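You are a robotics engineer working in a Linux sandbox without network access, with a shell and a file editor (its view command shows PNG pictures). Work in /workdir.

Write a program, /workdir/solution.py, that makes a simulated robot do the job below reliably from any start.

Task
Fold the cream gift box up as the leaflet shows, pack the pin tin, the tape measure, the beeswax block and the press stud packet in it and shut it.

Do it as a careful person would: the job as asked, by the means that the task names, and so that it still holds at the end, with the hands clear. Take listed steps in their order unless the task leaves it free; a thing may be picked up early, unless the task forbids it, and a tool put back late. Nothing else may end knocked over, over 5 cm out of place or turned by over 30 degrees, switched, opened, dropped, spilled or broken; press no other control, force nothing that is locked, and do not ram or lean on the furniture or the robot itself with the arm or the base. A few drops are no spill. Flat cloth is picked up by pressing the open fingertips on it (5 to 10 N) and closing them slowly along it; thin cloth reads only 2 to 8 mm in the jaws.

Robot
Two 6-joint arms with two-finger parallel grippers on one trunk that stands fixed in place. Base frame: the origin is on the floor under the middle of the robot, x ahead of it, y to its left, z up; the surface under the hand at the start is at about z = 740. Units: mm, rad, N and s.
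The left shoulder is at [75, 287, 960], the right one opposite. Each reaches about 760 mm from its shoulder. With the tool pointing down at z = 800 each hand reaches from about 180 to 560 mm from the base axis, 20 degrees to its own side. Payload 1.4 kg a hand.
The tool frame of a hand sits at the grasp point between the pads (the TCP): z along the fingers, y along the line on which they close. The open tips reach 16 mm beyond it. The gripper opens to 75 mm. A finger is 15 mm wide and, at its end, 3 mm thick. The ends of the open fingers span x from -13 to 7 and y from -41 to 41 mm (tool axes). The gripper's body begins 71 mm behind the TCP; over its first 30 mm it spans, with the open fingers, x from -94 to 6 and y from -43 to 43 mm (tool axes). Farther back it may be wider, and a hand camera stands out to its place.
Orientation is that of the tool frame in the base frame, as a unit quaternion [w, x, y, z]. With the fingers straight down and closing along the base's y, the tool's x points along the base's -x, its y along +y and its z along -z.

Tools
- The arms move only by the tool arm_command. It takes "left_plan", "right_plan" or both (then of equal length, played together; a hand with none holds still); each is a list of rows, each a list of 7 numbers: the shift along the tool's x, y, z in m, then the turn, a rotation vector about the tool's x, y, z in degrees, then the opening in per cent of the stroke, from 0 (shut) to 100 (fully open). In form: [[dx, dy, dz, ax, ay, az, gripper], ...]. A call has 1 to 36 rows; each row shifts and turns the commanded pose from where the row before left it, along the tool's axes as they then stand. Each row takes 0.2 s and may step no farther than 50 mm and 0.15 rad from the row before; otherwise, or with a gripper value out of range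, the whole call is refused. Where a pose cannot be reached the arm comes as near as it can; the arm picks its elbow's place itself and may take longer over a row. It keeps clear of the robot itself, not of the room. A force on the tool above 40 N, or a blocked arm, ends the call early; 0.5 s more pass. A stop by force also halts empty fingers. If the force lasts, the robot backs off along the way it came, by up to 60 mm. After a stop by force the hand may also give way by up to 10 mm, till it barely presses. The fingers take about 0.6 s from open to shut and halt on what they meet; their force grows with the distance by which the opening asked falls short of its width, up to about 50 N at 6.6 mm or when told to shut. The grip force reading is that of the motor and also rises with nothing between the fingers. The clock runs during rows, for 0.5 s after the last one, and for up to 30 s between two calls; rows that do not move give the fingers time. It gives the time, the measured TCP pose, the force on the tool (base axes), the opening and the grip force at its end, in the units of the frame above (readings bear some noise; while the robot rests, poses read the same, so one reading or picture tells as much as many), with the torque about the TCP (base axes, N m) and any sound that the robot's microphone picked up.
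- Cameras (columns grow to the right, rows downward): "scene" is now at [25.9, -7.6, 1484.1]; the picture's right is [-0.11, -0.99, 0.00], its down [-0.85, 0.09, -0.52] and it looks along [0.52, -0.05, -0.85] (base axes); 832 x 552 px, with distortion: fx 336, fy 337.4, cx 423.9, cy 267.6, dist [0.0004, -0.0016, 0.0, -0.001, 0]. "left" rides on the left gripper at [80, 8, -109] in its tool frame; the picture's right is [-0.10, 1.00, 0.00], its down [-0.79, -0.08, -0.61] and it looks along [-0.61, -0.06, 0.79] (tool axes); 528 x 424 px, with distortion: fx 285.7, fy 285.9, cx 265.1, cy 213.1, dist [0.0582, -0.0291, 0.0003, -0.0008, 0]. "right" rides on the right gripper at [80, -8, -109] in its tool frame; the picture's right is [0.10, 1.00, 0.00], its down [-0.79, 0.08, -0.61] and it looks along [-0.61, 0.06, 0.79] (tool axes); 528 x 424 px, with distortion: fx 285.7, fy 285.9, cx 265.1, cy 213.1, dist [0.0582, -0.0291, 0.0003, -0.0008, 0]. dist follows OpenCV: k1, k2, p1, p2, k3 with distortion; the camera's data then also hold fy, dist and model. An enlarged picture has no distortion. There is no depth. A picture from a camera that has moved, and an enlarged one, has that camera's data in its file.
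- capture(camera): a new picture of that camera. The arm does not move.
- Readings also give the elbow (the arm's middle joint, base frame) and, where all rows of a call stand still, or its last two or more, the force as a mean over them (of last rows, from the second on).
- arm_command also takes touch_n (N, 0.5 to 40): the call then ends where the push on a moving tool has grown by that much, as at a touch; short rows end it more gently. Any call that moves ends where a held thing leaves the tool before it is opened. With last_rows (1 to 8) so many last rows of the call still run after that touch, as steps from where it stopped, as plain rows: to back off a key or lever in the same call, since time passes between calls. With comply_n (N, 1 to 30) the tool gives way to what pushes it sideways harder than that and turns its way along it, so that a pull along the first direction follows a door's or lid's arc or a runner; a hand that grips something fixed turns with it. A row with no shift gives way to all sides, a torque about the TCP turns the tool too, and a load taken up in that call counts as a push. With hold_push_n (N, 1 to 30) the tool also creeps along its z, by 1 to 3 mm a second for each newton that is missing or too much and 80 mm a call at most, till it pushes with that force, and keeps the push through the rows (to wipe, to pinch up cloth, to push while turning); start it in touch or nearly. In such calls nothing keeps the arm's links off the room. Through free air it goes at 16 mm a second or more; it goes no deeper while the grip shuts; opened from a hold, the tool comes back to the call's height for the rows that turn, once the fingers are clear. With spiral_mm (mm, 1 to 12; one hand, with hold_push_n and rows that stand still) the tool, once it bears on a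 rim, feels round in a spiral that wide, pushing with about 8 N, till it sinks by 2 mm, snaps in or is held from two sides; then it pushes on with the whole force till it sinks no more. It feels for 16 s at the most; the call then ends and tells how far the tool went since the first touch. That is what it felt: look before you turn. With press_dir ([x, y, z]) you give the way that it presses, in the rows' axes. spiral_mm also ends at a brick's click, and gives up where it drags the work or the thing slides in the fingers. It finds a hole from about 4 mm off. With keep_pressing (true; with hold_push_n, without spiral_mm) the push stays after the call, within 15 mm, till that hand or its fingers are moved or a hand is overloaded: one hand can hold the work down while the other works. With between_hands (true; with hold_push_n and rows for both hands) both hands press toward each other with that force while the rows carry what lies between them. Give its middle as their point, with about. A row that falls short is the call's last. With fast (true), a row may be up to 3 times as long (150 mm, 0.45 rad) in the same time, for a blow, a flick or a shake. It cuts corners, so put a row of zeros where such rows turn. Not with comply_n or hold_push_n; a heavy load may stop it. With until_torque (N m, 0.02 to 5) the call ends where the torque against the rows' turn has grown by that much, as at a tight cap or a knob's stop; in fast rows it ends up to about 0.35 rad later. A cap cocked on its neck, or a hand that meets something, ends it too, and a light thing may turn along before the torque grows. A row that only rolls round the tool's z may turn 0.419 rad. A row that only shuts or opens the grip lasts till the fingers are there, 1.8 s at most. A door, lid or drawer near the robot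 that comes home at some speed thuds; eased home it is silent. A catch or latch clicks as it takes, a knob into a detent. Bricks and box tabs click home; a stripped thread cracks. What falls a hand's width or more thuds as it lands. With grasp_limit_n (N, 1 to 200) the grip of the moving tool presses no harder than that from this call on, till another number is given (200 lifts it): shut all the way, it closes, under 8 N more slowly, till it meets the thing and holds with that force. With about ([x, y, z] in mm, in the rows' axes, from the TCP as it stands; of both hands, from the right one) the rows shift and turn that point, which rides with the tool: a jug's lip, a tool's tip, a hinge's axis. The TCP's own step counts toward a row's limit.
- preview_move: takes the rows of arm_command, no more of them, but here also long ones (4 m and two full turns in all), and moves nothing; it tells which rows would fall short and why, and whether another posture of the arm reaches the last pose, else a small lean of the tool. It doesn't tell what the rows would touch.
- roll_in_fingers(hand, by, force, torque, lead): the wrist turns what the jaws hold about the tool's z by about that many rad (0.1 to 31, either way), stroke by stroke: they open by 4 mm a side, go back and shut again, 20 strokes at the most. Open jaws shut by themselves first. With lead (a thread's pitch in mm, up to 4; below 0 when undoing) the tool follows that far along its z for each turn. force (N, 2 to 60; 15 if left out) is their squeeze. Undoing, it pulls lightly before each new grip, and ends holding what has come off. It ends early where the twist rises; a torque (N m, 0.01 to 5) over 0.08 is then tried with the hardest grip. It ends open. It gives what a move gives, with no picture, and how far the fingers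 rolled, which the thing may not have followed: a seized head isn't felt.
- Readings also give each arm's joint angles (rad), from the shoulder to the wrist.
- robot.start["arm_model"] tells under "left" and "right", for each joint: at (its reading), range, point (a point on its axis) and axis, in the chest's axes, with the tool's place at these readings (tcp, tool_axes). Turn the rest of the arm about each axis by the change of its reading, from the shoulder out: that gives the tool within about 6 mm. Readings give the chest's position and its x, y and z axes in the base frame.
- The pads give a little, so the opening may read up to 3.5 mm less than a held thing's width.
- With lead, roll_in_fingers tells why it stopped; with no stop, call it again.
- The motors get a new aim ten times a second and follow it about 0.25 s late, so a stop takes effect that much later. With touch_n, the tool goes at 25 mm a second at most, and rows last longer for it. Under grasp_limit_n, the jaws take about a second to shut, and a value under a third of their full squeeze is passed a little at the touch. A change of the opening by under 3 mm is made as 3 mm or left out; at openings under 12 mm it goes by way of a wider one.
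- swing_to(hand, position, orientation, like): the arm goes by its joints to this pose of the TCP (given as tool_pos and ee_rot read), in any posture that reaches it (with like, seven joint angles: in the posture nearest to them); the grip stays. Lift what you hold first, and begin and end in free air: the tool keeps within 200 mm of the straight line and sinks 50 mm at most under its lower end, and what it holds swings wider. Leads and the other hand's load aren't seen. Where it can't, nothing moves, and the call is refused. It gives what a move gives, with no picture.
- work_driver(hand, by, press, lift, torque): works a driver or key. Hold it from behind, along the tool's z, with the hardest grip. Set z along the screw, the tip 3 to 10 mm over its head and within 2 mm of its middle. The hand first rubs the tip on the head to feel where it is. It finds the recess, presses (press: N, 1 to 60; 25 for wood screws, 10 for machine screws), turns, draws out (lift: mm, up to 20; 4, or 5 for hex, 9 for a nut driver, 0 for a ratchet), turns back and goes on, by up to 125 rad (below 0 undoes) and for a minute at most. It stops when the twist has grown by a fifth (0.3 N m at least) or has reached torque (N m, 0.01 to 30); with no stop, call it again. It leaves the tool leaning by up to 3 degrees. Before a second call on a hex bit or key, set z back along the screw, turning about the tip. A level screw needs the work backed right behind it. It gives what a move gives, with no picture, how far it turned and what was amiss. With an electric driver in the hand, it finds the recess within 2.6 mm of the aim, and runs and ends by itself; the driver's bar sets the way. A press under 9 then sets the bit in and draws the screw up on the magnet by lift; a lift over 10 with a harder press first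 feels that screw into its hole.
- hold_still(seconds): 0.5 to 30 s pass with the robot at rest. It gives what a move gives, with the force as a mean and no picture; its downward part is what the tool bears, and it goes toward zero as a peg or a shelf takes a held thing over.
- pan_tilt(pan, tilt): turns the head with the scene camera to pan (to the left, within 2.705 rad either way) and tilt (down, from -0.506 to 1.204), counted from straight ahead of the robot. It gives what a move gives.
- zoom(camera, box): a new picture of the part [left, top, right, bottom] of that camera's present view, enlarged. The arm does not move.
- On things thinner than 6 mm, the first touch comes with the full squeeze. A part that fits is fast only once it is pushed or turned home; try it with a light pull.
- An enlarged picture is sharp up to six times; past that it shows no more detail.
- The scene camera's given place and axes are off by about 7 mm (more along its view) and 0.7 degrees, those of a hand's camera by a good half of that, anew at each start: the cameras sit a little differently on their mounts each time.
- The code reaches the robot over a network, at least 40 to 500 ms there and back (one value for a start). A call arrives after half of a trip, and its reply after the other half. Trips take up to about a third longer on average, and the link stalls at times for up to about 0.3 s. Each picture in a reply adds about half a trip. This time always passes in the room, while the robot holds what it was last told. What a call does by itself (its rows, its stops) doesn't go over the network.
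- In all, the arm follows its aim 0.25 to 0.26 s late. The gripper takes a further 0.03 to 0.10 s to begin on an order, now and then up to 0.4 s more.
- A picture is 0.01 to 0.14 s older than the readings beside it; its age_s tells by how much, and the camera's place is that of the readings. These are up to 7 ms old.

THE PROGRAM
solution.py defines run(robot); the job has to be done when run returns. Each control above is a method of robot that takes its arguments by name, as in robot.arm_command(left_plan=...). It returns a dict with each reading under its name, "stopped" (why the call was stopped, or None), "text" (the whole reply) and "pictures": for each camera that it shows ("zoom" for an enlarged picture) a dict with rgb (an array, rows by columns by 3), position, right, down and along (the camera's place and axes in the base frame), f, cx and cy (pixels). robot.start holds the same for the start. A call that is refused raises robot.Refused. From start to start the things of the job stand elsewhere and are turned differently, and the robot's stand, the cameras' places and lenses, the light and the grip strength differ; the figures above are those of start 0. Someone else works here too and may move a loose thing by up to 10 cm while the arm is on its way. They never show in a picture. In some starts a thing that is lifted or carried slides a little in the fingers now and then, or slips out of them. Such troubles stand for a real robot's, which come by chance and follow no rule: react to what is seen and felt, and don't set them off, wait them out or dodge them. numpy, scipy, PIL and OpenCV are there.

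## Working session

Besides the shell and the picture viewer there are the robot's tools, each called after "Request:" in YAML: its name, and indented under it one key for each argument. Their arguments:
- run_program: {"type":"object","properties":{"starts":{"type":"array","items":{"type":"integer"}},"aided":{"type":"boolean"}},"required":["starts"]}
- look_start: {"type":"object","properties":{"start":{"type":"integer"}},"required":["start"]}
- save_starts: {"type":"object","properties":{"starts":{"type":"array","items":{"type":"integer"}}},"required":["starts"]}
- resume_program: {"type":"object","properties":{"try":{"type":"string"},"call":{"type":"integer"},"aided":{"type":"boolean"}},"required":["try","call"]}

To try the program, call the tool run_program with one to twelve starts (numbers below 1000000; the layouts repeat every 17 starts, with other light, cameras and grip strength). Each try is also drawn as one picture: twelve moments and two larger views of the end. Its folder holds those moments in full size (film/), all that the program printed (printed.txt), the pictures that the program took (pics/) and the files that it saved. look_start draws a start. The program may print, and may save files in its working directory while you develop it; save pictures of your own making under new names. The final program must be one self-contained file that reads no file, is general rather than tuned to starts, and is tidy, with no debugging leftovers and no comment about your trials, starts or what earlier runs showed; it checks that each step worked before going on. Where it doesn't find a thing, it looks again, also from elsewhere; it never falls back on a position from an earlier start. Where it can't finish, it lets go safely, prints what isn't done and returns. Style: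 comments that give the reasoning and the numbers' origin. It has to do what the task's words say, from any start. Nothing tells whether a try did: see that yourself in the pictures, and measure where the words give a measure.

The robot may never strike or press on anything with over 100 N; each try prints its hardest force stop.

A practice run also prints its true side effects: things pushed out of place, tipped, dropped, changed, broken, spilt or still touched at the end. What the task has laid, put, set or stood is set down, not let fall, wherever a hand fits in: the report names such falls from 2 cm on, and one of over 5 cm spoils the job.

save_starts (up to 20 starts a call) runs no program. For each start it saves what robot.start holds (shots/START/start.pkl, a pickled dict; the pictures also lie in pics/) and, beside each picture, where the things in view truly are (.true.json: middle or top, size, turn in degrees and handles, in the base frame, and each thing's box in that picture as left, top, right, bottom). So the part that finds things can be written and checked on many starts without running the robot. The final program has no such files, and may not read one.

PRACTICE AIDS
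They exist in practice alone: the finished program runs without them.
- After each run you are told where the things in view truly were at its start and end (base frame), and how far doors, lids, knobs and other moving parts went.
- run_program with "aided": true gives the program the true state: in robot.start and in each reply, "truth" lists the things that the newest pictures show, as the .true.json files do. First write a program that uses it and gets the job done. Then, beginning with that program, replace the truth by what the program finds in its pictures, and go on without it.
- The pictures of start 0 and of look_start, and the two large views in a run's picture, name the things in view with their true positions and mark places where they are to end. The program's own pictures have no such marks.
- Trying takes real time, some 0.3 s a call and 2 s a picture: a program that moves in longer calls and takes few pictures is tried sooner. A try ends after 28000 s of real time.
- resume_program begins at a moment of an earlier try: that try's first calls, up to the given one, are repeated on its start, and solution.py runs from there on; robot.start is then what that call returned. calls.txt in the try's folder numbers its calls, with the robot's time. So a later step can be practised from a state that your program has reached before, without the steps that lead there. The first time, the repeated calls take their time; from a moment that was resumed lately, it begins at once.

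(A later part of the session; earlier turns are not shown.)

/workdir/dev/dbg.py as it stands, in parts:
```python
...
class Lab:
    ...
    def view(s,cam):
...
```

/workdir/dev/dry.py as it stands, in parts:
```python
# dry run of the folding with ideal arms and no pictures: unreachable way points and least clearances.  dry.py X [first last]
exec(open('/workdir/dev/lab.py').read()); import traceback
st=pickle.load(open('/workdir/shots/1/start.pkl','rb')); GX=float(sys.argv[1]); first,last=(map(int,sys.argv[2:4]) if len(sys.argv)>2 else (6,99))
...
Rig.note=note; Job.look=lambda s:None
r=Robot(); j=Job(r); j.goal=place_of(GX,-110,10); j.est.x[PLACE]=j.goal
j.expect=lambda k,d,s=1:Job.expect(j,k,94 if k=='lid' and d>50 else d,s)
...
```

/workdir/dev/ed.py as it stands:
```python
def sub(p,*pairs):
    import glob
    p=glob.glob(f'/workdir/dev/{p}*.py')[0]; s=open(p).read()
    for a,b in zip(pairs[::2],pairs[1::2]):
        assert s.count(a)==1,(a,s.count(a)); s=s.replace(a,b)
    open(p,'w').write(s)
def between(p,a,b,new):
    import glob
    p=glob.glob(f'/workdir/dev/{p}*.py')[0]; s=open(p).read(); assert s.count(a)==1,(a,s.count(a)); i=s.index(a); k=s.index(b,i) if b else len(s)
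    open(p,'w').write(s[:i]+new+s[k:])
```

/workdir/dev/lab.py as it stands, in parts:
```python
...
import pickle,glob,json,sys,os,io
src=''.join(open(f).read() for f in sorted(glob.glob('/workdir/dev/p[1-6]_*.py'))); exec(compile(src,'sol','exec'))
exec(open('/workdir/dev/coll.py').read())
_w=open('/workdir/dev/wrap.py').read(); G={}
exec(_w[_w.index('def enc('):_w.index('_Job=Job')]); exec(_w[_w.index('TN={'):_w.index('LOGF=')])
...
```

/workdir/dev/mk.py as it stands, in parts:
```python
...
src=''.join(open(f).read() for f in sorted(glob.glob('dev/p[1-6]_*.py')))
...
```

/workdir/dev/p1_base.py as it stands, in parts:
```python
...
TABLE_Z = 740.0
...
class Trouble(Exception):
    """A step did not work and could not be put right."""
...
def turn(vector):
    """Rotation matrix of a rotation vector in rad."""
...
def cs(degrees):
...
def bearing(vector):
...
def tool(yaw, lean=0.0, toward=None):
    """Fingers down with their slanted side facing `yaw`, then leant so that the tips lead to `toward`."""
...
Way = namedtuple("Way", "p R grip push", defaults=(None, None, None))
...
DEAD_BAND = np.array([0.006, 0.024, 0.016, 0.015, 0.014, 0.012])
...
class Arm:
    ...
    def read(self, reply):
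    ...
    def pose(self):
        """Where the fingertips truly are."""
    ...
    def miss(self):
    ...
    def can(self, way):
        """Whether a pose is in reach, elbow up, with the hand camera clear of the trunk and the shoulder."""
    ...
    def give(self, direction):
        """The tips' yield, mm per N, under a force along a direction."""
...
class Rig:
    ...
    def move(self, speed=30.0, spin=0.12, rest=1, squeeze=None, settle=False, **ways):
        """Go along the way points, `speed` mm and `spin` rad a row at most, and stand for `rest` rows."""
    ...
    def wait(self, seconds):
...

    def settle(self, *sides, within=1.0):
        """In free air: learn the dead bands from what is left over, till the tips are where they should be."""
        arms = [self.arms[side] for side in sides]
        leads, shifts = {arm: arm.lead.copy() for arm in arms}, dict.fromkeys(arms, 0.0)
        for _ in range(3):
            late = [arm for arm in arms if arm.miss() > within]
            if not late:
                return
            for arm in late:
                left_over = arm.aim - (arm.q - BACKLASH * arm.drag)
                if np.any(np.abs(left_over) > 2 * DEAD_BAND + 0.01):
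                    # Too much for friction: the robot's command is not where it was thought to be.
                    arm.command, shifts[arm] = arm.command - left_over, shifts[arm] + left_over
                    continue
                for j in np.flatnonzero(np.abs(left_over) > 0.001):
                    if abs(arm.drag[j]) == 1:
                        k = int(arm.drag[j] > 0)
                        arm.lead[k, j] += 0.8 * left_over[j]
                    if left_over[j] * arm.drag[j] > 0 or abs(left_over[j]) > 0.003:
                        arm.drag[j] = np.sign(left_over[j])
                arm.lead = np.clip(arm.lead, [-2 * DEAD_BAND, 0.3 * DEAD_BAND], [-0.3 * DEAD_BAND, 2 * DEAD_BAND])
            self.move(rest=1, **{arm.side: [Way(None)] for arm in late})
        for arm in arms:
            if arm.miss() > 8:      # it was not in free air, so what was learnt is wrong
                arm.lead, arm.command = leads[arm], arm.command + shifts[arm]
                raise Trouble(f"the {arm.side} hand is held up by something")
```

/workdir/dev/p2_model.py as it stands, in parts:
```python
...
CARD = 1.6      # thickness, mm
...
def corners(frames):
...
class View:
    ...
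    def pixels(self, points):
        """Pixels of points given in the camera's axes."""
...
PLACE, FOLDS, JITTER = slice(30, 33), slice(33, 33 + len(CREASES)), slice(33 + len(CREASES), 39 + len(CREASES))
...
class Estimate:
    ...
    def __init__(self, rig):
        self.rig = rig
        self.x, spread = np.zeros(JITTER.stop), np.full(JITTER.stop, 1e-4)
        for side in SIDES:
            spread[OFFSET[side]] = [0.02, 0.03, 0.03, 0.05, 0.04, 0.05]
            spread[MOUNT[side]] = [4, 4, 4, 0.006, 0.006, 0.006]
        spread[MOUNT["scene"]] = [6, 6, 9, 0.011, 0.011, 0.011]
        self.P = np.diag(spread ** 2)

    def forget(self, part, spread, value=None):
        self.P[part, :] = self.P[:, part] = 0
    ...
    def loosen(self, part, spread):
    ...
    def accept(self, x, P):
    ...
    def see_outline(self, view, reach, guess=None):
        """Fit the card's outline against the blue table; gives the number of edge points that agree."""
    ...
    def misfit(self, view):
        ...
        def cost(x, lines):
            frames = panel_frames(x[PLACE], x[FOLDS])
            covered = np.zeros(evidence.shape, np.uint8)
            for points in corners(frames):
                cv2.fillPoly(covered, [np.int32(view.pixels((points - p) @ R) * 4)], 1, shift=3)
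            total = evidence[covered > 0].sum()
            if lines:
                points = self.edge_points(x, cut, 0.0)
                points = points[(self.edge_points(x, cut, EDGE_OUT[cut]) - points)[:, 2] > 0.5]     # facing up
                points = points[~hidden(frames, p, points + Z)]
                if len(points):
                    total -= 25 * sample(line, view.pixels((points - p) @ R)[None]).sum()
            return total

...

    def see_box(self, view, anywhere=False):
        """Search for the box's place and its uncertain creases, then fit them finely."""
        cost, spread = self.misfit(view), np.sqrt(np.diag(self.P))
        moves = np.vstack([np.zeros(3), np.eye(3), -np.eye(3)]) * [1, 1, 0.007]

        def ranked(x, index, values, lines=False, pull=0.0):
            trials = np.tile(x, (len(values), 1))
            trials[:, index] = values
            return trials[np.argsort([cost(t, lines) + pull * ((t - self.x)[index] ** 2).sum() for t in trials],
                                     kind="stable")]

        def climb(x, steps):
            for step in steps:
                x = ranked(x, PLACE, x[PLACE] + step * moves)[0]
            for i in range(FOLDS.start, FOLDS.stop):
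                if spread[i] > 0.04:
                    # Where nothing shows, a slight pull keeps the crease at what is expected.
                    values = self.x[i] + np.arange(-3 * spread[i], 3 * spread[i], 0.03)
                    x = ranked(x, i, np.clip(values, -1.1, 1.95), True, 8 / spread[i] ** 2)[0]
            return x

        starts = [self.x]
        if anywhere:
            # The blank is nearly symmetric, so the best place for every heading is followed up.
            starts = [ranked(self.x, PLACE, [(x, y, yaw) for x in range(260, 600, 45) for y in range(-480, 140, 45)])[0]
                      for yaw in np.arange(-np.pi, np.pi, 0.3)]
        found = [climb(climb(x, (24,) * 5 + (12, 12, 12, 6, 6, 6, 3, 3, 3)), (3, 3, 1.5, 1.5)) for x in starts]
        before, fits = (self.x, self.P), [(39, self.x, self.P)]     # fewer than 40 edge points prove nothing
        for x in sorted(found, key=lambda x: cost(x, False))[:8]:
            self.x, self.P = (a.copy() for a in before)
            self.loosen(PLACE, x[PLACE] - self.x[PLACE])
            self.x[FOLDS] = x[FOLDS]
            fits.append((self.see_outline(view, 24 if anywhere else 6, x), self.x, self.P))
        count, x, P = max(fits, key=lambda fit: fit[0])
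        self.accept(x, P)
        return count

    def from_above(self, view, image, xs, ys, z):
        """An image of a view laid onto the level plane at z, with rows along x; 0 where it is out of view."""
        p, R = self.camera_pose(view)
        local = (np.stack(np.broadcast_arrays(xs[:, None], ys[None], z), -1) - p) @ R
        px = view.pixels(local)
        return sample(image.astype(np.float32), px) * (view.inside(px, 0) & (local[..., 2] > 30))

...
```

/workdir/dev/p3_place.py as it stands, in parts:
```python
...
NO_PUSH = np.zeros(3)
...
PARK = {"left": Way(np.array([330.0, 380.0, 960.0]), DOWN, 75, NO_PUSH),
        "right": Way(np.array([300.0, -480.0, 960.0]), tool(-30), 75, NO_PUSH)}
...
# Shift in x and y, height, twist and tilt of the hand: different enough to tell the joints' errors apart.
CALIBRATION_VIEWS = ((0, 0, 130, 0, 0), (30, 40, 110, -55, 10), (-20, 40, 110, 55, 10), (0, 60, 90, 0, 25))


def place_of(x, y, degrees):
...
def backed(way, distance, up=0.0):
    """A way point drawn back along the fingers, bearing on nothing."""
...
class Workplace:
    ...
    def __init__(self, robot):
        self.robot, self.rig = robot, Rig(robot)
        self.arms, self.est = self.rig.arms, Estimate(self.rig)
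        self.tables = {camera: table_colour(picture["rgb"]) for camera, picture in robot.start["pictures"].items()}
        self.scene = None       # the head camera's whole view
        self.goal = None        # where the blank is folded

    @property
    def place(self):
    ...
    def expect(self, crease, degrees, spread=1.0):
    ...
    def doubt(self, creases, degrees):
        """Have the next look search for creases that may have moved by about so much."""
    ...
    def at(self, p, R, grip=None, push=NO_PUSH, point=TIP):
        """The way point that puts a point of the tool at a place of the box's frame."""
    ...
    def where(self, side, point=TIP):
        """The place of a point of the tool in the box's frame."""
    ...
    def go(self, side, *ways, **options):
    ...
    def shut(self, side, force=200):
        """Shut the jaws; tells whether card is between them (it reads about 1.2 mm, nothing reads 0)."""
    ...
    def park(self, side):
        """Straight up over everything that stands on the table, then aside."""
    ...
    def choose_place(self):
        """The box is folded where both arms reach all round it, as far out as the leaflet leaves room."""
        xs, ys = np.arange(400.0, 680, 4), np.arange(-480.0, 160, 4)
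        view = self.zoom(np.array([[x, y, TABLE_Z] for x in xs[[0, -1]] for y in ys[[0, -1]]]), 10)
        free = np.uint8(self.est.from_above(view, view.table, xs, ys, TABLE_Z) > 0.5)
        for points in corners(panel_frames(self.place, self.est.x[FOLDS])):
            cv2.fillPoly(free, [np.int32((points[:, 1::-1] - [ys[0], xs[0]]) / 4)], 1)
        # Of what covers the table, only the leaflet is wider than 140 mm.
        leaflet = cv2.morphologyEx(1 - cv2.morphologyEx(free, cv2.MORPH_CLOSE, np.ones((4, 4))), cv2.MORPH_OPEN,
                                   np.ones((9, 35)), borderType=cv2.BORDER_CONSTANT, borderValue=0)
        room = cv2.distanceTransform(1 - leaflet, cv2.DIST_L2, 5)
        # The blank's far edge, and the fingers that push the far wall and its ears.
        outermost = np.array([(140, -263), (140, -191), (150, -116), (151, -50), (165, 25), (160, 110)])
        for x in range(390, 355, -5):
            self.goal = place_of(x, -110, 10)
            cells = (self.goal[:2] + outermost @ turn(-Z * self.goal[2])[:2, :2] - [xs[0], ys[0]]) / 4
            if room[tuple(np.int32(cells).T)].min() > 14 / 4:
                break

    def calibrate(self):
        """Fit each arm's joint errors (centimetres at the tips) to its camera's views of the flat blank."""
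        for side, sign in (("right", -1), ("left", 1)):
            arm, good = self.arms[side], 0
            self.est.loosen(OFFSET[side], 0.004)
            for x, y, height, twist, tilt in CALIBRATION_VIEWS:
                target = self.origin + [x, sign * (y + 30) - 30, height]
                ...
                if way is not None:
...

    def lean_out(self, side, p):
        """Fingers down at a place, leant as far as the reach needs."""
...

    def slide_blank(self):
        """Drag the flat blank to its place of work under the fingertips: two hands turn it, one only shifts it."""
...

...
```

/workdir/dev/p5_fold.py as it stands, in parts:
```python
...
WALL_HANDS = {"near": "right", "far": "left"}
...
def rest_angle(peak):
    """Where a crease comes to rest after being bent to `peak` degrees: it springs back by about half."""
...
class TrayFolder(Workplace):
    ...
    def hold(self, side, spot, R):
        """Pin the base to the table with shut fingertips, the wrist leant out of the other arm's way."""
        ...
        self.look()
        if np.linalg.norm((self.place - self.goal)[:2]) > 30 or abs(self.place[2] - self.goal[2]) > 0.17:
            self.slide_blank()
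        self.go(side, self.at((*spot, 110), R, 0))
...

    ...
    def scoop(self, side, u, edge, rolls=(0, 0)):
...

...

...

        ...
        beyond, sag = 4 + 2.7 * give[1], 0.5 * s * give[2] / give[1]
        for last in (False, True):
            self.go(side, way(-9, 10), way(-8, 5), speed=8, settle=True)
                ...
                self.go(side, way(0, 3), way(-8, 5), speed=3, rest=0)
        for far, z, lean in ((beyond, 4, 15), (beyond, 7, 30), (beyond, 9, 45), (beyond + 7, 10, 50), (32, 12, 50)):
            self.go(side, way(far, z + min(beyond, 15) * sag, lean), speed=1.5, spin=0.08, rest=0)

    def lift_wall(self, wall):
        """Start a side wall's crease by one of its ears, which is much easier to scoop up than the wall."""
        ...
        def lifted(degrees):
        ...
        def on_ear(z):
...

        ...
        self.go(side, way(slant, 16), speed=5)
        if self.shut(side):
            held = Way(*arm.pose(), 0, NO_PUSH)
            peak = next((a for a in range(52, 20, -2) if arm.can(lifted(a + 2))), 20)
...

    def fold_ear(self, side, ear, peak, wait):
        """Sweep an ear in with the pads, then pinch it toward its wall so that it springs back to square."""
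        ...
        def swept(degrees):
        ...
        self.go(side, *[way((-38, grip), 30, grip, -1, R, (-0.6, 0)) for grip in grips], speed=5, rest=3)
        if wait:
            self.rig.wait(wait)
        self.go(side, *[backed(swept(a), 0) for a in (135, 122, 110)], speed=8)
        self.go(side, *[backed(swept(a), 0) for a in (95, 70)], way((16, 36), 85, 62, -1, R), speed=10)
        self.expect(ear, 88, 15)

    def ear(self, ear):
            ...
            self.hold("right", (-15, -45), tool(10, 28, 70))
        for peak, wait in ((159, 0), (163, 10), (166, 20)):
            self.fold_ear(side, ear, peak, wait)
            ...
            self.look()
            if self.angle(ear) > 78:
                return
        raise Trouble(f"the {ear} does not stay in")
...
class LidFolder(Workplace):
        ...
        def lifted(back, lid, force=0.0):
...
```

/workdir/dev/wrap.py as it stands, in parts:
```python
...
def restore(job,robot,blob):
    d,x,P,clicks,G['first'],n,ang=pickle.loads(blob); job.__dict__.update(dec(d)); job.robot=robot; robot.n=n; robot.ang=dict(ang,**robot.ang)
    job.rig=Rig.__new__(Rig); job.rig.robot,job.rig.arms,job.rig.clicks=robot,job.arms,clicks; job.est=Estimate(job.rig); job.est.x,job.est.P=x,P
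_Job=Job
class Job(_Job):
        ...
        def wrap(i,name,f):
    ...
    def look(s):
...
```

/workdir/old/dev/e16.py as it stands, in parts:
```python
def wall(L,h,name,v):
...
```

```bash
cd /workdir; cat > /tmp/e1.py <<'E'
exec(open('/workdir/dev/ed.py').read())
sub('p2','''        self.P = np.diag(spread ** 2)
''','''        self.P = np.diag(spread ** 2)
        self.seen = self.x[FOLDS].copy()        # the creases at the last look
''','''            covered = np.zeros(evidence.shape, np.uint8)
            for points in corners(frames):
                cv2.fillPoly(covered, [np.int32(view.pixels((points - p) @ R) * 4)], 1, shift=3)
            total = evidence[covered > 0].sum()
''','''            covered, sunk = np.zeros(evidence.shape, np.uint8), 0.0
            for points in corners(frames):
                cv2.fillPoly(covered, [np.int32(view.pixels((points - p) @ R) * 4)], 1, shift=3)
                sunk += max(0.0, TABLE_Z - 3 - points[:, 2].min())
            total = evidence[covered > 0].sum() + 30 * sunk     # no panel goes through the table
''')
between('p2','    def see_box(','    def from_above(','''    def see_box(self, view, anywhere=False):
        """Search for the box's place and its uncertain creases, then fit them finely."""
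        misfit, expected, spread = self.misfit(view), self.x[FOLDS].copy(), np.sqrt(np.diag(self.P))[FOLDS]
        moves = np.vstack([np.zeros(3), np.eye(3), -np.eye(3)]) * [1, 1, 0.007]
        unsure = np.flatnonzero(spread > 0.04)

        def cost(x, creases=True):
            # Where nothing shows, a slight pull keeps a crease at what is expected.
            return misfit(x, creases) + 72 * np.log1p(((x[FOLDS] - expected) / (3 * spread))[unsure] ** 2).sum()

        def best(x, index, values, creases=False):
            trials = np.tile(x, (len(values), 1))
            trials[:, index] = values
            return min(trials, key=lambda trial: cost(trial, creases))

        def climb(x, steps):
            for step in steps:
                x = best(x, PLACE, x[PLACE] + step * moves)
            for i in unsure:
                # A fold may have come to anything between nothing at all and what was meant.
                low, high = np.sort([self.seen[i], expected[i]]) + [-3 * spread[i], 3 * spread[i]]
                x = best(x, FOLDS.start + i, np.arange(max(low, -1.1), min(high, 1.95), 0.03), True)
            return x

        starts = [self.x, self.x.copy()]
        starts[1][FOLDS.start + unsure] = self.seen[unsure]
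        if anywhere:
            # The blank is nearly symmetric, so the best place for every heading is followed up.
            starts = [best(self.x, PLACE, [(x, y, yaw) for x in range(260, 600, 45) for y in range(-480, 140, 45)])
                      for yaw in np.arange(-np.pi, np.pi, 0.3)]
        elif np.abs(starts[1] - self.x).max() < 0.3:
            del starts[1]
        found = [climb(climb(x, (24,) * 5 + (12, 12, 12, 6, 6, 6, 3, 3, 3)), (3, 3, 1.5, 1.5)) for x in starts]
        before, fits = (self.x, self.P), [(39, self.x, self.P)]     # fewer than 40 edge points prove nothing
        for x in sorted(found, key=lambda x: cost(x, not anywhere))[:8 if anywhere else 1]:
            self.x, self.P = (a.copy() for a in before)
            self.loosen(PLACE, x[PLACE] - self.x[PLACE])
            self.x[FOLDS] = x[FOLDS]
            fits.append((self.see_outline(view, 24 if anywhere else 6, x), self.x, self.P))
        count, x, P = max(fits, key=lambda fit: fit[0])
        self.accept(x, P)
        self.seen = x[FOLDS].copy()
        return count

''')
E
python3 /tmp/e1.py; time python3 dev/evl.py 067 068 069 070 071 072 2>&1 | tail -40
```

```text
067_start1 537 n253 1.5s back:30>36/90 lid:6>5/5 nbe:84>96/86
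067_start1 570 n238 2.1s back:30>30/39 fw:89>89/91 nbe:80>84/86 nw:88>90/87
067_start1 575 n151 0.6s nbe:84>94/85 nw:94>90/87
067_start1 590 n232 0.6s back:30>24/32 nbe:82>96/85 nw:89>92/87
068_start1 765 n274 0.7s nbe:81>95/84 nw:88>87/87
071_start1 773 n160 0.9s lid:62>64/63 flap:64>61/60 nbe:84>82/90 nw:88>75/88
071_start1 789 n255 1.8s lid:78>81/80 flap:95>83/94 nbe:89>94/90 nw:88>79/88
071_start1 803 n231 0.9s lid:80>90/94 flap:88>87/86 nbe:95>103/90 nw:88>87/88
072_start0 733 n265 1.6s back:30>5/-0 lid:6>13/21 nbe:79>82/81
228 median 1.7 >7: 13 >15: 1
real	1m0.363s
user	1m51.154s
sys	0m0.460s
```

```bash
cd /workdir; cat > /tmp/e2.py <<'E'
exec(open('/workdir/dev/ed.py').read())
sub('p1','within=1.0','within=1.5','arm.lead[k, j] += 0.8 * left_over[j]','arm.lead[k, j] += 0.4 * left_over[j]',
 'np.clip(arm.lead, [-2 * DEAD_BAND, 0.3 * DEAD_BAND], [-0.3 * DEAD_BAND, 2 * DEAD_BAND])','np.clip(arm.lead, np.outer([-1.8, 0.4], DEAD_BAND), np.outer([-0.4, 1.8], DEAD_BAND))',
 'if arm.miss() > 8:      #','if arm.miss() > 11:     #')
sub('p3','''        self.goal = None        # where the blank is folded
''','''        self.goal = None        # where the blank is folded
        self.later_goal = None  # the same once the near wall is up
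''')
between('p3','''        # The blank's far edge, and the fingers''','    def calibrate(','''
        def furthest(points, margin):
            for x in range(382, 360, -3):
                place = place_of(x, -110, 10)
                cells = (place[:2] + points @ turn(-Z * place[2])[:2, :2] - [xs[0], ys[0]]) / 4
                if 4 * room[tuple(np.int32(cells).T)].min() > margin:
                    break
            return place

        # The right hand needs room between the near wall and the robot's stand; later the left one needs it
        # between the far wall and the leaflet.
        far_edge = [(140, -263), (140, -191), (150, -116), (151, -50), (151, 30), (150, 116)]
        self.goal, self.later_goal = furthest(far_edge, 3), furthest(far_edge + [(168, 25), (160, 110)], 12)

''')
between('p3','    def slide_blank(',None,'''    def placed(self, shift, degrees):
        off = self.place - self.goal
        return np.linalg.norm(off[:2]) < shift and abs(off[2]) < np.radians(degrees)

    def on_blank(self, side, spot, place, height, push=NO_PUSH):
        p = np.r_[place[:2], TABLE_Z + height] + turn(Z * place[2]) @ np.r_[spot, 0]
        return Way(p, self.lean_out(side, p), 0, push)

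    def drag(self, sides, end):
        """Draw the blank to a place under fingertips that press on it, in steps that keep the hands in time."""
        spots, start = {side: self.where(side)[:2] for side in sides}, self.place
        bias = dict.fromkeys(sides, NO_PUSH)

        def lag(side, place):
            return (self.on_blank(side, spots[side], place, 0).p - self.arms[side].pose()[0]) * [1, 1, 0]

        count = int(max(np.linalg.norm(lag(side, end)) for side in sides) / 30) + 1
        for index, place in enumerate([*np.linspace(start, end, count + 1)[1:], end, end, end]):
            ahead = {side: lag(side, place) for side in sides}
            if index >= count and max(map(np.linalg.norm, ahead.values())) < 3:
                break
            # The table's friction, about half of the load, would hold the soft arms back by centimetres.
            pushes = {s: SLIDE_FORCE * (0.5 * d / max(np.linalg.norm(d), 3) - Z) for s, d in ahead.items()}
            ways = {s: self.on_blank(s, spots[s], place, 2, pushes[s]) for s in sides}
            self.rig.move(speed=8, rest=2, **{s: [way._replace(p=way.p + bias[s])] for s, way in ways.items()})
            bias = {side: np.clip(bias[side] + 0.6 * lag(side, place), -20, 20) for side in sides}
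        self.est.forget(PLACE, [8, 8, 0.05], end)

    def slide_blank(self):
        """Bring the blank to its place of work: two hands turn it, one only shifts it."""
        for _ in range(6):
            if self.placed(7, 3):
                return
            start, end = self.place, self.goal.copy()
            end[2] = start[2] + np.clip(end[2] - start[2], -0.9, 0.9)
            spots = {"left": (0, 55), "right": (0, -210)}       # on the base and on the lid
            if not all(self.arms[s].can(self.on_blank(s, spots[s], place, z))
                       for s in SIDES for place in (start, end) for z in (2, 80)):
                spots, end[2] = {"right": (0, -40)}, start[2]

            def over(height, push=NO_PUSH):
                return {s: [self.on_blank(s, spot, start, height, push)] for s, spot in spots.items()}

            self.rig.move(**over(110))
            self.look()
            if np.linalg.norm((self.place - start)[:2]) > 15:
                continue
            self.rig.move(speed=15, settle=True, **over(10))
            self.rig.move(speed=3, **over(2, -SLIDE_FORCE * Z))
            for _ in range(3 if len(spots) == 2 else 1):
                self.drag(list(spots), end)
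                self.look()
                if self.placed(5, 2):
                    break
            tips = {s: self.arms[s].pose()[0] for s in spots}
            self.rig.move(speed=15, **{s: [Way(p + 3 * Z, push=NO_PUSH), Way(p + 110 * Z)] for s, p in tips.items()})
            self.rig.move(speed=40, **{s: [PARK[s]] for s in spots})
            self.look()
        raise Trouble("the flat box does not follow the fingers")

''')
sub('p3','''CALIBRATION_VIEWS = (''','''CALIBRATION_VIEWS = (''','''(0, 60, 90, 0, 25))
''','''(0, 60, 90, 0, 25))
SLIDE_FORCE = 5.0       # N a hand; the rubber tips hold the card about twice as well as the table does
''')
sub('p5','''        if np.linalg.norm((self.place - self.goal)[:2]) > 30 or abs(self.place[2] - self.goal[2]) > 0.17:
''','''        if not self.placed(11, 5):
''')
between('p5','''        for last in (False, True):''','''        for far, z, lean in''','''        strokes, deeper = 0, 0.0
        for _ in range(5):
            self.go(side, way(-9, 10), way(-8, 5), speed=8, settle=True)
            self.go(side, way(-6, -7), speed=2)
            # That felt for the table, which is not there where the blank overhangs it.
            table = np.clip(self.where(side, pad)[2], -4.5, table + 1)
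            self.go(side, way(0, -3 - deeper), way(10, -2 - deeper), way(beyond, (beyond - 10) * sag - 1 - deeper),
                    speed=3)
            if s * (self.where(side, pad)[1] - edge) < beyond / 2:
                strokes += 1
                self.go(side, way(beyond, 2.5 + beyond * sag), speed=1.2, rest=0)
                if strokes == 2:
                    break
            else:       # the pad has ridden over the edge
                deeper += 1.5
            self.go(side, way(0, 3), way(-8, 5), speed=3, rest=0)
        else:
            raise Trouble("the fingertip does not catch the blank's edge")
''')
between('p5','''        if self.shut(side):
            held = Way''','    def fold_ear(','''        gripped = self.shut(side)
        if gripped:
            held = Way(*arm.pose(), 0, NO_PUSH)
            peak = next((a for a in range(52, 20, -2) if arm.can(lifted(a + 2))), 20)
            self.go(side, *map(lifted, np.linspace(opened, peak, 8)[1:]), speed=8, spin=0.1)
            gripped = arm.width > 0.5
            self.go(side, *map(lifted, np.linspace(peak, rest_angle(peak - 2), 4)[1:]), speed=8, spin=0.1)
            self.expect(wall, rest_angle(peak - 8), 2 if gripped else 8)
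            self.expect(ear, 10, 6)
        self.go(side, Way(None, grip=24), rest=2)
        self.go(side, backed(arm.way, 45), backed(arm.way, 45, 20), speed=15)
        if gripped:
            # An ear left over 28 degrees up would dig into the table and jam the wall, so it is smoothed down
            # again. That is done close to the wall's crease, which then bears almost nothing.
            self.go(side, on_ear(65), on_ear(42), speed=15, settle=True)
            self.go(side, on_ear(3), speed=6, rest=15)
            self.go(side, on_ear(80), speed=15)

    def push_wall(self, wall, peak):
        """Push a started side wall far over the base with one pad, and keep it there while the crease sets."""
        side, s = WALL_HANDS[wall], 1 if wall == "far" else -1
        arm = self.arms[side]

        def pad(grip):
            return np.array([7.0, grip / 2, 16.0])

        def way(out, z, push=(0, 0)):
            # Wide jaws keep the inner finger off the wall while that is low; narrow ones keep the hands apart.
            # The right hand leans toward the robot, away from the left one, as soon as the stand leaves room.
            grip, toward = 66 if out > -5 else 44, 90 * -s - np.interp(out, [20, 60], [20, 0] if s < 0 else [0, 0])
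            return self.at((s * (96 + out), 25 * s, z), tool(-90 * s, 38 if s > 0 else 30, toward), grip,
                           (s * push[0], 0, push[1]), pad(grip))

        def felt():
            """How far the pad has got, and the wall's angle that this tells."""
            now = self.where(side, pad(arm.grip))[[0, 2]] * [s, 1] - [96, 0]
            return now, np.degrees(np.arccos(min(1, (now[0] - 1) / 55))) if now[0] > 1 else bearing(now - [1, CARD])

        angle, force, bias, done = self.angle(wall), 0.5, np.zeros(2), []
        ears = [f"{wall} {end} ear" for end in ("front", "back")]
        self.doubt([wall, *ears], 30)
        out, z = 55 * cs(angle - 8)[0] + 9, np.clip(55 * cs(angle)[1] - 16, 5, 43)
        self.go(side, way(out, 85))
        self.go(side, way(out, z), speed=15, settle=True)
        if angle < 50:
            # Pressed on the wall's edge with 2.4 N, the pad takes it along its arc by friction.
            below, force = 55 * cs(angle)[1] - z, 2.4
            arc = [55 * cs(a) + [1, -below] for a in np.linspace(angle, 58, 6)]
            self.go(side, way(*arc[0]), *[way(*arc[0], (-part * force, 0)) for part in (0.3, 0.6, 1)], speed=4, rest=2)
            self.go(side, *[way(*spot, (-force, 0)) for spot in arc[1:]], speed=3)
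            angle = felt()[1]
        goal = angle
        for _ in range(20):
            # Up to the upright the pad rubs under the wall's edge; from there it bears 42 mm up the wall.
            before, goal = goal, min(angle + 13, peak)
            wanted = (np.array([55 * cs(goal)[0] + 1, np.clip(55 * cs(goal)[1] - 13, 5, 43)]) if goal < 90
                      else 42 * cs(goal) + [1, CARD])
            normal = cs(max(goal, 80) + 90)
            force += 0.02 * (goal - before)
            done.append((goal, way(*wanted + bias, force * normal)))
            self.go(side, done[-1][1], speed=8)
            # How far the pad lags tells the force that is missing.
            now, reached = felt()
            angle, lag, direction = max(angle, reached), wanted - now, self.axes @ [s * normal[0], 0, normal[1]]
            force = np.clip(force + 0.6 * (lag @ normal) / (direction @ arm.give(direction)), 0, 9)
            bias = np.clip(bias + 0.5 * (lag - normal * (lag @ normal)), -8, 8)
            if angle > peak - 2:
                break
        self.rig.wait(20)       # gains about 10 degrees
        back = [step._replace(p=step.p + 3 * Z) for goal, step in done[::-1] if goal > 100]
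        self.go(side, *back, way(0, 48), way(12, 85), speed=10)
        self.expect(wall, rest_angle(angle) + 10, 8)
        for ear in ears:
            self.expect(ear, -25, 15)       # the table has levered them outward

    def side_wall(self, wall):
        if wall == "near":
            self.hold("left", (30, 45), tool(-20, 33, -65))
        else:
            self.goal = self.later_goal
            self.hold("right", (-30, -45), tool(0, 28, 55))
        peak = 156
        for _ in range(7):
            if self.angle(wall) < 9:
                self.lift_wall(wall)
            else:
                self.push_wall(wall, peak)
                peak = min(peak + 6, 170)
            self.park(WALL_HANDS[wall])
            self.look()
            # A wall that leans out would not stop the front wall.
            if self.angle(wall) > 87:
                return
        raise Trouble(f"the {wall} side wall does not stay up")

''')
E
python3 /tmp/e2.py; python3 dev/dry.py 380 6 8; grep -n "def ear" -A16 dev/p5_fold.py | head -3; for s in 0 5; do dev/lg.sh 072_start$s | grep -A3 "fold_ear" | grep -E "fold_ear|LOOK" | cut -c1-120; done
```

```text
fold up the near side wall
fold up the far side wall
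dry 30 265
6 scoop rslab=27(cam)@1275
7 release rslab=37(cam)@1248
7 park rslab=37(cam)@834
252:    def ear(self, ear):
253-        side = "left" if "front" in ear else "right"
254-        if side == "right":
-- fold_ear right near back ear 159 0 (call 393)
 LOOK [392.4 -117.5 6.7] d[4.4 0.5 -0.3] nbe:88>83/81
-- fold_ear right far back ear 159 0 (call 415)
 LOOK [392.5 -117.8 6.5] d[4.5 0.2 -0.5] fbe:88>83/84 nbe:83>82/81
 LOOK [392.5 -117.8 6.5] d[4.5 0.2 -0.5] nbe:82>82/81
-- fold_ear left near front ear 159 0 (call 447)
 LOOK [392.4 -117.8 6.3] d[4.4 0.2 -0.7] nfe:88>86/85 nbe:81>81/81
-- fold_ear left far front ear 159 0 (call 468)
 LOOK [392.2 -117.9 6.2] d[4.2 0.1 0.2] ffe:88>91/85 nfe:86>86/85 nbe:81>81/81
 LOOK [391.9 -118.2 6.1] d[3.9 -0.2 0.1] front:30>38/37 ffe:91>88/85 nfe:86>85/85 nbe:81>82/81
-- fold_ear right near back ear 159 0 (call 286)
 LOOK [391 -98.2 8.5] d[-2 3.8 1.5] near:90>90/53 nfe:-31>-30/0 nbe:88>88/16
-- fold_ear right far back ear 159 0 (call 308)
 LOOK [390.2 -98.4 8.2] d[-2.8 4.6 1.2] fbe:88>88/89 near:90>90/53 nfe:-30>-23/0 nbe:88>84/16
 LOOK [390.4 -98.5 8.2] d[-2.6 4.5 1.2] near:90>90/53 nfe:-23>-24/0 nbe:84>82/16
-- fold_ear left near front ear 159 0 (call 342)
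 LOOK [388.6 -112 20 ] d[-2.4 4 1 ] near:90>90/53 nfe:88>74/49 nbe:83>81/16
-- fold_ear left near front ear 163 10 (call 365)
375 805 fold_ear hold_still nfe=44 near=54 nbe=15 fbe=88 stopped (right hand): the force on the tool passed its limit at
-- fold_ear left near front ear 159 0 (call 450)
 LOOK [390.1 -112.7 14.5] d[-1.9 4.3 1.5] near:90>90/53 nfe:88>77/32 nbe:86>86/15
-- fold_ear left near front ear 163 10 (call 465)
 LOOK [389.9 -112.8 14.5] d[-2.1 4.2 1.5] near:90>90/38 nfe:88>83/87 nbe:86>91/15
-- fold_ear left far front ear 159 0 (call 479)
 LOOK [390 -113 14.4] d[-2 4 1.4] ffe:88>91/88 near:90>90/38 nfe:83>81/87 nbe:91>90/15
 LOOK [389.3 -113.8 14.5] d[-2.7 4.2 1.5] front:30>40/38 ffe:91>93/88 near:90>90/38 nfe:81>78/87 nbe:90>88/15Traceback (most recent call last):
  File "sol", line 1395, in side_wall
  File "sol", line 1307, in lift_wall
  File "sol", line 1286, in scoop
Trouble: the fingertip does not catch the blank's edge
Traceback (most recent call last):
  File "sol", line 1391, in side_wall
  File "sol", line 1233, in hold
  File "sol", line 937, in placed
TypeError: unsupported operand type(s) for -: 'float' and 'NoneType'
```

```bash
cd /workdir; cat > /tmp/e3.py <<'E'
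exec(open('/workdir/dev/ed.py').read())
sub('p5','for peak, wait in ((159, 0), (163, 10), (166, 20)):','for peak, wait in ((162, 8), (165, 15), (167, 25)):',
'''            if self.angle(ear) > 78:
''','''            # An ear that stands out over the next wall's crease would keep that wall down.
            if self.angle(ear) > 85:
''','''        if wait:
            self.rig.wait(wait)
        self.go(side, *[backed(swept(a), 0) for a in (135''','''        self.rig.wait(wait)
        self.go(side, *[backed(swept(a), 0) for a in (135''','self.expect(ear, 88, 15)','self.expect(ear, 90, 15)')
s=open('/workdir/dev/lab.py').read().replace("exec(compile(src,'sol','exec'))","src=src.replace('< beyond / 2','< 1e9') if 'dry' in sys.argv[0] else src; exec(compile(src,'sol','exec'))"); open('/workdir/dev/lab.py','w').write(s)
s=open('/workdir/dev/dry.py').read().replace("j.goal=place_of(GX,-110,10)","j.later_goal=j.goal=place_of(GX,-110,10)"); open('/workdir/dev/dry.py','w').write(s)
s=open('/workdir/dev/wrap.py').read()
s=s.replace("job.est.x,job.est.P=x,P","job.est.x,job.est.P=x,P; job.est.seen=x[FOLDS].copy(); job.__dict__.setdefault('later_goal',job.goal)"); open('/workdir/dev/wrap.py','w').write(s)
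E
python3 /tmp/e3.py; python3 dev/dry.py 380 6 8;python3 dev/dry.py 364 7 8; python3 dev/mk.py
```

```text
dry 92 743
6 scoop rslab=30(cam)@1275
6 lift_wall rtab=4(body)@1315 rslab=20(cam)@1310 rlim=8(j4)@1315
6 push_wall hands=39(body-finger)@1371
7 push_wall hands=36(finger-body)@1371
dry 92 742
7 push_wall hands=37(finger-body)@1371
built 1987 lines
```

Request:
run_program:
  starts: [9,3]
  aided: true

```text
start 9: the program ran to its end; ended at 1302 s after 523 calls; force stops 0; side effects: none; picture: runs/074_start9/film.png
truly, at the start (base frame, mm): cream gift box middle [302.0, -260.0, 741.0], turned -165.0 degrees; pin tin middle [296.0, 147.0, 749.0], turned 36.0 degrees; cream gift box inside top [302.0, -262.0, 742.0], turned -165.0 degrees; tape measure middle [318.0, 39.0, 750.0], turned -122.0 degrees; beeswax block middle [437.0, -2.0, 749.0], turned 118.0 degrees; press stud packet middle [450.0, 81.0, 749.0], turned -1.0 degrees; cream gift box front wall middle [274.0, -157.0, 741.0], turned to -0.0 degrees (shut 90.0, open 0.0); cream gift box left side middle [421.0, -229.0, 741.0], turned to 0.0 degrees (shut 90.0, open 0.0); cream gift box left front ear middle [394.0, -126.0, 741.0], turned to -0.0 degrees (shut 90.0, open 0.0); cream gift box wall top middle [267.0, -128.0, 741.0], turned to -0.0 degrees (shut 90.0, open 0.0); cream gift box inner wall middle [260.0, -99.0, 741.0], turned to -0.0 degrees (shut 90.0, open 0.0); cream gift box back wall middle [329.0, -364.0, 741.0], turned to -0.0 degrees (shut 90.0, open 0.0); cream gift box left back ear middle [448.0, -332.0, 741.0], turned to 0.0 degrees (shut 90.0, open 0.0); cream gift box right side middle [182.0, -292.0, 741.0], turned to 0.0 degrees (shut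 90.0, open 0.0); cream gift box right back ear middle [209.0, -395.0, 741.0], turned to 0.0 degrees (shut 90.0, open 0.0); cream gift box lid middle [355.0, -464.0, 741.0], turned to 0.0 degrees (shut 90.0, open 0.0)
truly, at the end (base frame, mm): cream gift box middle [372.0, -119.0, 741.0], turned -175.0 degrees; pin tin middle [296.0, 147.0, 749.0], turned 36.0 degrees; cream gift box inside top [372.0, -120.0, 742.0], turned -175.0 degrees; tape measure middle [403.0, 171.0, 750.0], turned -91.0 degrees; beeswax block middle [525.0, 144.0, 749.0], turned 162.0 degrees; press stud packet middle [490.0, 226.0, 749.0], turned -9.0 degrees; cream gift box lid flap middle [401.0, -428.0, 741.0], turned to 0.0 degrees (shut 90.0, open 0.0); cream gift box right lid wing middle [278.0, -343.0, 741.0], turned to 0.0 degrees (shut 90.0, open 0.0); cream gift box lid middle [392.0, -329.0, 741.0], turned to 0.0 degrees (shut 90.0, open 0.0); cream gift box right back ear middle [309.0, -200.0, 771.0], turned to 95.4 degrees (shut 90.0, open 0.0); cream gift box left lid wing middle [505.0, -322.0, 741.0], turned to 0.0 degrees (shut 90.0, open 0.0); cream gift box back wall middle [382.0, -226.0, 741.0], turned to -0.0 degrees (shut 90.0, open 0.0); cream gift box left back ear middle [448.0, -187.0, 771.0], turned to 93.7 degrees (shut 90.0, open 0.0); cream gift box inner wall middle [356.0, 47.0, 741.0], turned to 0.2 degrees (shut 90.0, open 0.0); cream gift box right side middle [273.0, -128.0, 768.0], turned to 84.4 degrees (shut 90.0, open 0.0); cream gift box wall top middle [358.0, 17.0, 741.0], turned to 0.5 degrees (shut 90.0, open 0.0)
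truly, parts that move: cream gift box front wall turns from 90 (shut) to 0 (open) degrees: -0 at the start, -4.1 to 0.9 on the way, 0 at the end; cream gift box left side turns from 90 (shut) to 0 (open) degrees: 0 at the start, 0 to 150.8 on the way, 84.8 at the end; cream gift box left front ear turns from 90 (shut) to 0 (open) degrees: -0 at the start, -33.5 to 47.9 on the way, -3.8 at the end; cream gift box wall top turns from 90 (shut) to 0 (open) degrees: -0 at the start, -0 to 2.9 on the way, 0.5 at the end; cream gift box inner wall turns from 90 (shut) to 0 (open) degrees: -0 at the start, -0 to 0.2 on the way, 0.2 at the end; cream gift box back wall turns from 90 (shut) to 0 (open) degrees: -0 at the start, -3.3 to 1.1 on the way, -0 at the end; cream gift box left back ear turns from 90 (shut) to 0 (open) degrees: 0 at the start, -30.3 to 163.6 on the way, 93.7 at the end; cream gift box right side turns from 90 (shut) to 0 (open) degrees: 0 at the start, 0 to 155.2 on the way, 84.4 at the end
Trying to fold in the near front ear: the near front ear does not stay in
Trying to fold in the near front ear: the near front ear does not stay in
Trying to fold in the near front ear: the near front ear does not stay in
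Not done: fold in the near front ear; fold in the far front ear; fold up the front wall; roll the inner wall over and lock its tabs; fold up the back wall with the lid; fold in the lid's near wing; fold in the lid's far wing; fold in the lid's flap; let go of the tray; pack the four things; shut the lid
calls 523 t 1302 cpu 44

start 3: the program ran to its end; ended at 1239 s after 555 calls; force stops 0; side effects: none; picture: runs/074_start3/film.png
truly, at the start (base frame, mm): cream gift box middle [480.0, -363.0, 741.0], turned 164.0 degrees; pin tin middle [583.0, -54.0, 749.0], turned -148.0 degrees; cream gift box inside top [479.0, -365.0, 742.0], turned 164.0 degrees; tape measure middle [390.0, -37.0, 750.0], turned -142.0 degrees; beeswax block middle [491.0, 38.0, 749.0], turned -112.0 degrees; press stud packet middle [460.0, 127.0, 749.0], turned -161.0 degrees; cream gift box right front ear middle [390.0, -227.0, 741.0], turned to -0.0 degrees (shut 90.0, open 0.0); cream gift box right side middle [361.0, -329.0, 741.0], turned to 0.0 degrees (shut 90.0, open 0.0); cream gift box right back ear middle [332.0, -432.0, 741.0], turned to 0.0 degrees (shut 90.0, open 0.0); cream gift box front wall middle [509.0, -260.0, 741.0], turned to -0.0 degrees (shut 90.0, open 0.0); cream gift box wall top middle [517.0, -232.0, 741.0], turned to -0.0 degrees (shut 90.0, open 0.0); cream gift box inner wall middle [525.0, -203.0, 741.0], turned to -0.0 degrees (shut 90.0, open 0.0); cream gift box back wall middle [450.0, -467.0, 741.0], turned to -0.0 degrees (shut 90.0, open 0.0); cream gift box right lid wing middle [311.0, -538.0, 741.0], turned to 0.0 degrees (shut 90.0, open 0.0); cream gift box left front ear middle [627.0, -295.0, 741.0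], turned to -0.0 degrees (shut 90.0, open 0.0); cream gift box left side middle [598.0, -397.0, 741.0], turned to 0.0 degrees (shut 90.0, open 0.0)
truly, at the end (base frame, mm): cream gift box middle [386.0, -114.0, 741.0], turned -171.0 degrees; pin tin middle [561.0, 90.0, 749.0], turned -139.0 degrees; cream gift box inside top [386.0, -115.0, 742.0], turned -171.0 degrees; tape measure middle [343.0, 168.0, 750.0], turned -122.0 degrees; beeswax block middle [532.0, 182.0, 749.0], turned -104.0 degrees; press stud packet middle [437.0, 197.0, 749.0], turned 164.0 degrees; cream gift box right lid wing middle [308.0, -344.0, 741.0], turned to 0.0 degrees (shut 90.0, open 0.0); cream gift box lid flap middle [437.0, -420.0, 741.0], turned to 0.0 degrees (shut 90.0, open 0.0); cream gift box lid middle [420.0, -322.0, 741.0], turned to -0.0 degrees (shut 90.0, open 0.0); cream gift box right back ear middle [331.0, -202.0, 770.0], turned to 89.1 degrees (shut 90.0, open 0.0); cream gift box back wall middle [403.0, -220.0, 741.0], turned to 0.0 degrees (shut 90.0, open 0.0); cream gift box left lid wing middle [533.0, -307.0, 741.0], turned to 0.0 degrees (shut 90.0, open 0.0); cream gift box left back ear middle [464.0, -176.0, 769.0], turned to 96.1 degrees (shut 90.0, open 0.0); cream gift box right side middle [290.0, -130.0, 769.0], turned to 87.1 degrees (shut 90.0, open 0.0); cream gift box inner wall middle [358.0, 50.0, 741.0], turned to 0.2 degrees (shut 90.0, open 0.0); cream gift box wall top middle [363.0, 21.0, 741.0], turned to 0.5 degrees (shut 90.0, open 0.0)
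truly, parts that move: cream gift box right front ear turns from 90 (shut) to 0 (open) degrees: -0 at the start, -61.2 to 167.1 on the way, 98.2 at the end; cream gift box right side turns from 90 (shut) to 0 (open) degrees: 0 at the start, -0.6 to 158 on the way, 87.1 at the end; cream gift box right back ear turns from 90 (shut) to 0 (open) degrees: 0 at the start, -61.1 to 150.4 on the way, 89.1 at the end; cream gift box front wall turns from 90 (shut) to 0 (open) degrees: -0 at the start, -4.4 to 0.7 on the way, 0 at the end; cream gift box wall top turns from 90 (shut) to 0 (open) degrees: -0 at the start, -0 to 3.1 on the way, 0.5 at the end; cream gift box inner wall turns from 90 (shut) to 0 (open) degrees: -0 at the start, -0 to 0.3 on the way, 0.2 at the end; cream gift box back wall turns from 90 (shut) to 0 (open) degrees: -0 at the start, -2.8 to 1.1 on the way, 0 at the end; cream gift box right lid wing turns from 90 (shut) to 0 (open) degrees: 0 at the start, 0 to 0 on the way, 0 at the end
solution.py:898: RuntimeWarning: overflow encountered in scalar multiply
  if 4 * room[tuple(np.int32(cells).T)].min() > margin:
Trying to fold in the near front ear: the near front ear does not stay in
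Trying to fold in the near front ear: the near front ear does not stay in
Trying to fold in the near front ear: the near front ear does not stay in
Not done: fold in the near front ear; fold in the far front ear; fold up the front wall; roll the inner wall over and lock its tabs; fold up the back wall with the lid; fold in the lid's near wing; fold in the lid's far wing; fold in the lid's flap; let go of the tray; pack the four things; shut the lid
calls 555 t 1239 cpu 51
```

```bash
cd /workdir; for s in 9 3; do W=130 dev/lg.sh 074_start$s | awk '/STEP 4/,0' | head -42; done
```

```text
== STEP 4 slide the box there (call 98)
== STEP 5 calibrate the arms there (call 121)
== STEP 6 fold up the near side wall (call 142)
-- lift_wall near (call 151)
 LOOK [381.3 -110.7 9.8] d[1.3 1.3 -0.2] nbe:10>8/10
-- push_wall near 156 (call 186)
 LOOK [381.7 -110.6 10 ] d[0.7 0.4 -0 ] near:91>91/93 nfe:-25>-26/-27 nbe:-25>-23/-23
== STEP 7 fold up the far side wall (call 205)
-- lift_wall far (call 234)
 LOOK [369.7 -110.1 9.7] d[0.7 0.9 -0.3] ffe:10>9/11
-- push_wall far 156 (call 273)
 LOOK [367.4 -109.7 10.1] d[0.4 1.3 0.1] far:91>93/90 ffe:-25>-6/-4 fbe:-25>-14/-14
== STEP 8 fold in the near back ear (call 298)
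-- fold_ear right near back ear 162 8 (call 309)
 LOOK [368.2 -109.9 10.1] d[0.2 1.1 0.1] nbe:90>95/96
== STEP 9 fold in the far back ear (call 332)
-- fold_ear right far back ear 162 8 (call 332)
 LOOK [368 -110.3 9.9] d[1 0.7 -0.1] fbe:90>94/94 nbe:95>96/96
== STEP 10 fold in the near front ear (call 350)
 LOOK [368.1 -110.3 9.9] d[1.1 0.7 -0.1] nbe:96>96/96
 LOOK [368.1 -110.2 9.9] d[1.1 0.8 -0.1] nbe:96>96/96
 LOOK [368.1 -110.3 9.9] d[1.1 0.7 -0.1] nbe:96>95/96
-- fold_ear left near front ear 162 8 (call 360)
 LOOK [368.1 -110.4 9.6] d[1.1 0.6 0.6] nfe:90>81/98 nbe:95>97/96
-- fold_ear left near front ear 165 15 (call 381)
 LOOK [368.5 -110.5 9.3] d[0.5 0.5 0.3] nfe:90>83/96 nbe:97>95/96
-- fold_ear left near front ear 167 25 (call 393)
 LOOK [369.2 -110.7 8.8] d[1.2 1.3 -0.2] nfe:90>82/98 nbe:95>94/96
PRINT Trying to fold in the near front ear: the near front ear does not stay in
-- stand_back (call 406)
== STEP 10 fold in the near front ear (call 412)
 LOOK [369.7 -111.5 8.8] d[0.7 0.5 -0.2] nfe:82>80/98 nbe:94>96/96
 LOOK [369.7 -111.5 8.8] d[0.7 0.5 -0.2] nfe:80>82/98 nbe:96>96/96
 LOOK [369.7 -111.5 8.8] d[0.7 1.5 -0.2] nfe:82>82/98 nbe:96>94/96
-- fold_ear left near front ear 162 8 (call 422)
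 LOOK [370.3 -112.3 8.2] d[1.3 0.7 0.2] nfe:90>81/98 nbe:94>95/96
-- fold_ear left near front ear 165 15 (call 435)
 LOOK [370.7 -113 7.7] d[0.7 1 0.7] nfe:90>81/97 nbe:95>95/96
-- fold_ear left near front ear 167 25 (call 449)
 LOOK [371.2 -113.3 7.1] d[0.2 0.7 0.1] nfe:90>81/98 nbe:95>95/96
PRINT Trying to fold in the near front ear: the near front ear does not stay in
-- stand_back (call 460)
== STEP 4 slide the box there (call 123)
== STEP 5 calibrate the arms there (call 173)
== STEP 6 fold up the near side wall (call 200)
-- lift_wall near (call 210)
 LOOK [380.6 -113.5 10.4] d[-0.4 -3.5 -0.6] nbe:10>6/9
-- push_wall near 156 (call 242)
 LOOK [380.9 -113.3 10.6] d[-1.1 -3.3 -0.4] near:91>94/94 nfe:-25>-34/-34 nbe:-25>-34/-34
== STEP 7 fold up the far side wall (call 258)
 LOOK [380.9 -113.2 10.5] d[-1.1 -3.2 -0.5] nfe:-34>-34/-34
 LOOK [380.8 -113.3 10.6] d[-1.2 -3.3 -0.4] nfe:-34>-32/-34
 LOOK [380.8 -113.2 10.5] d[-1.2 -3.2 -0.5] nfe:-32>-36/-34
-- lift_wall far (call 269)
 LOOK [379.8 -113 10.5] d[-1.2 -3 -0.5] ffe:10>10/11 nfe:-36>-32/-34
-- push_wall far 156 (call 310)
 LOOK [377.8 -113.1 10.9] d[-1.2 -3.1 -0.1] far:91>93/90 ffe:-25>-6/-4 fbe:-25>-17/-17 nfe:-32>-32/-34
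== STEP 8 fold in the near back ear (call 336)
 LOOK [377.8 -113.4 10.9] d[-1.2 -3.4 -0.1] nfe:-32>-34/-34
 LOOK [377.8 -113.4 10.9] d[-1.2 -3.4 -0.1] nfe:-34>-34/-34
 LOOK [378.1 -113.8 10.9] d[-0.9 -2.8 -0.1] nfe:-34>-34/-34
-- fold_ear right near back ear 162 8 (call 348)
 LOOK [379 -113.3 11.1] d[-1 -3.3 0.1] nfe:-34>-36/-34 nbe:90>93/89
== STEP 9 fold in the far back ear (call 366)
-- fold_ear right far back ear 162 8 (call 366)
 LOOK [379 -113.6 11 ] d[-1 -3.6 0 ] fbe:90>97/96 nfe:-36>-34/-34 nbe:93>91/89
== STEP 10 fold in the near front ear (call 384)
 LOOK [379.2 -113.5 11 ] d[-0.8 -3.5 -0 ] nfe:-34>-34/-34 nbe:91>91/89
 LOOK [379.2 -113.3 11 ] d[-0.8 -3.3 -0 ] nfe:-34>-34/-34 nbe:91>91/89
 LOOK [379.1 -113.3 11 ] d[-0.9 -3.3 -0 ] nfe:-34>-34/-34 nbe:91>90/89
-- fold_ear left near front ear 162 8 (call 394)
 LOOK [379.5 -113.5 10.8] d[-0.5 -3.5 -0.2] nfe:90>80/96 nbe:90>88/89
-- fold_ear left near front ear 165 15 (call 416)
 LOOK [379.9 -113.3 10.6] d[-0.1 -3.3 -0.4] nfe:90>79/100 nbe:88>90/89
-- fold_ear left near front ear 167 25 (call 430)
 LOOK [380.3 -113.4 10.4] d[-0.7 -3.4 -0.6] nfe:90>79/99 nbe:90>90/89
PRINT Trying to fold in the near front ear: the near front ear does not stay in
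-- stand_back (call 442)
== STEP 10 fold in the near front ear (call 448)
 LOOK [381.3 -115.7 10.5] d[-0.7 -2.7 -0.5] nfe:79>79/99 nbe:90>91/89
 LOOK [381.3 -115.5 10.5] d[-0.7 -2.5 -0.5] nfe:79>78/99 nbe:91>89/89
 LOOK [381.3 -115.6 10.5] d[-0.7 -2.6 -0.5] nfe:78>80/99 nbe:89>89/89
-- fold_ear left near front ear 162 8 (call 455)
 LOOK [381.5 -115.4 10.4] d[-0.5 -3.4 -0.6] nfe:90>80/98 nbe:89>90/89
```

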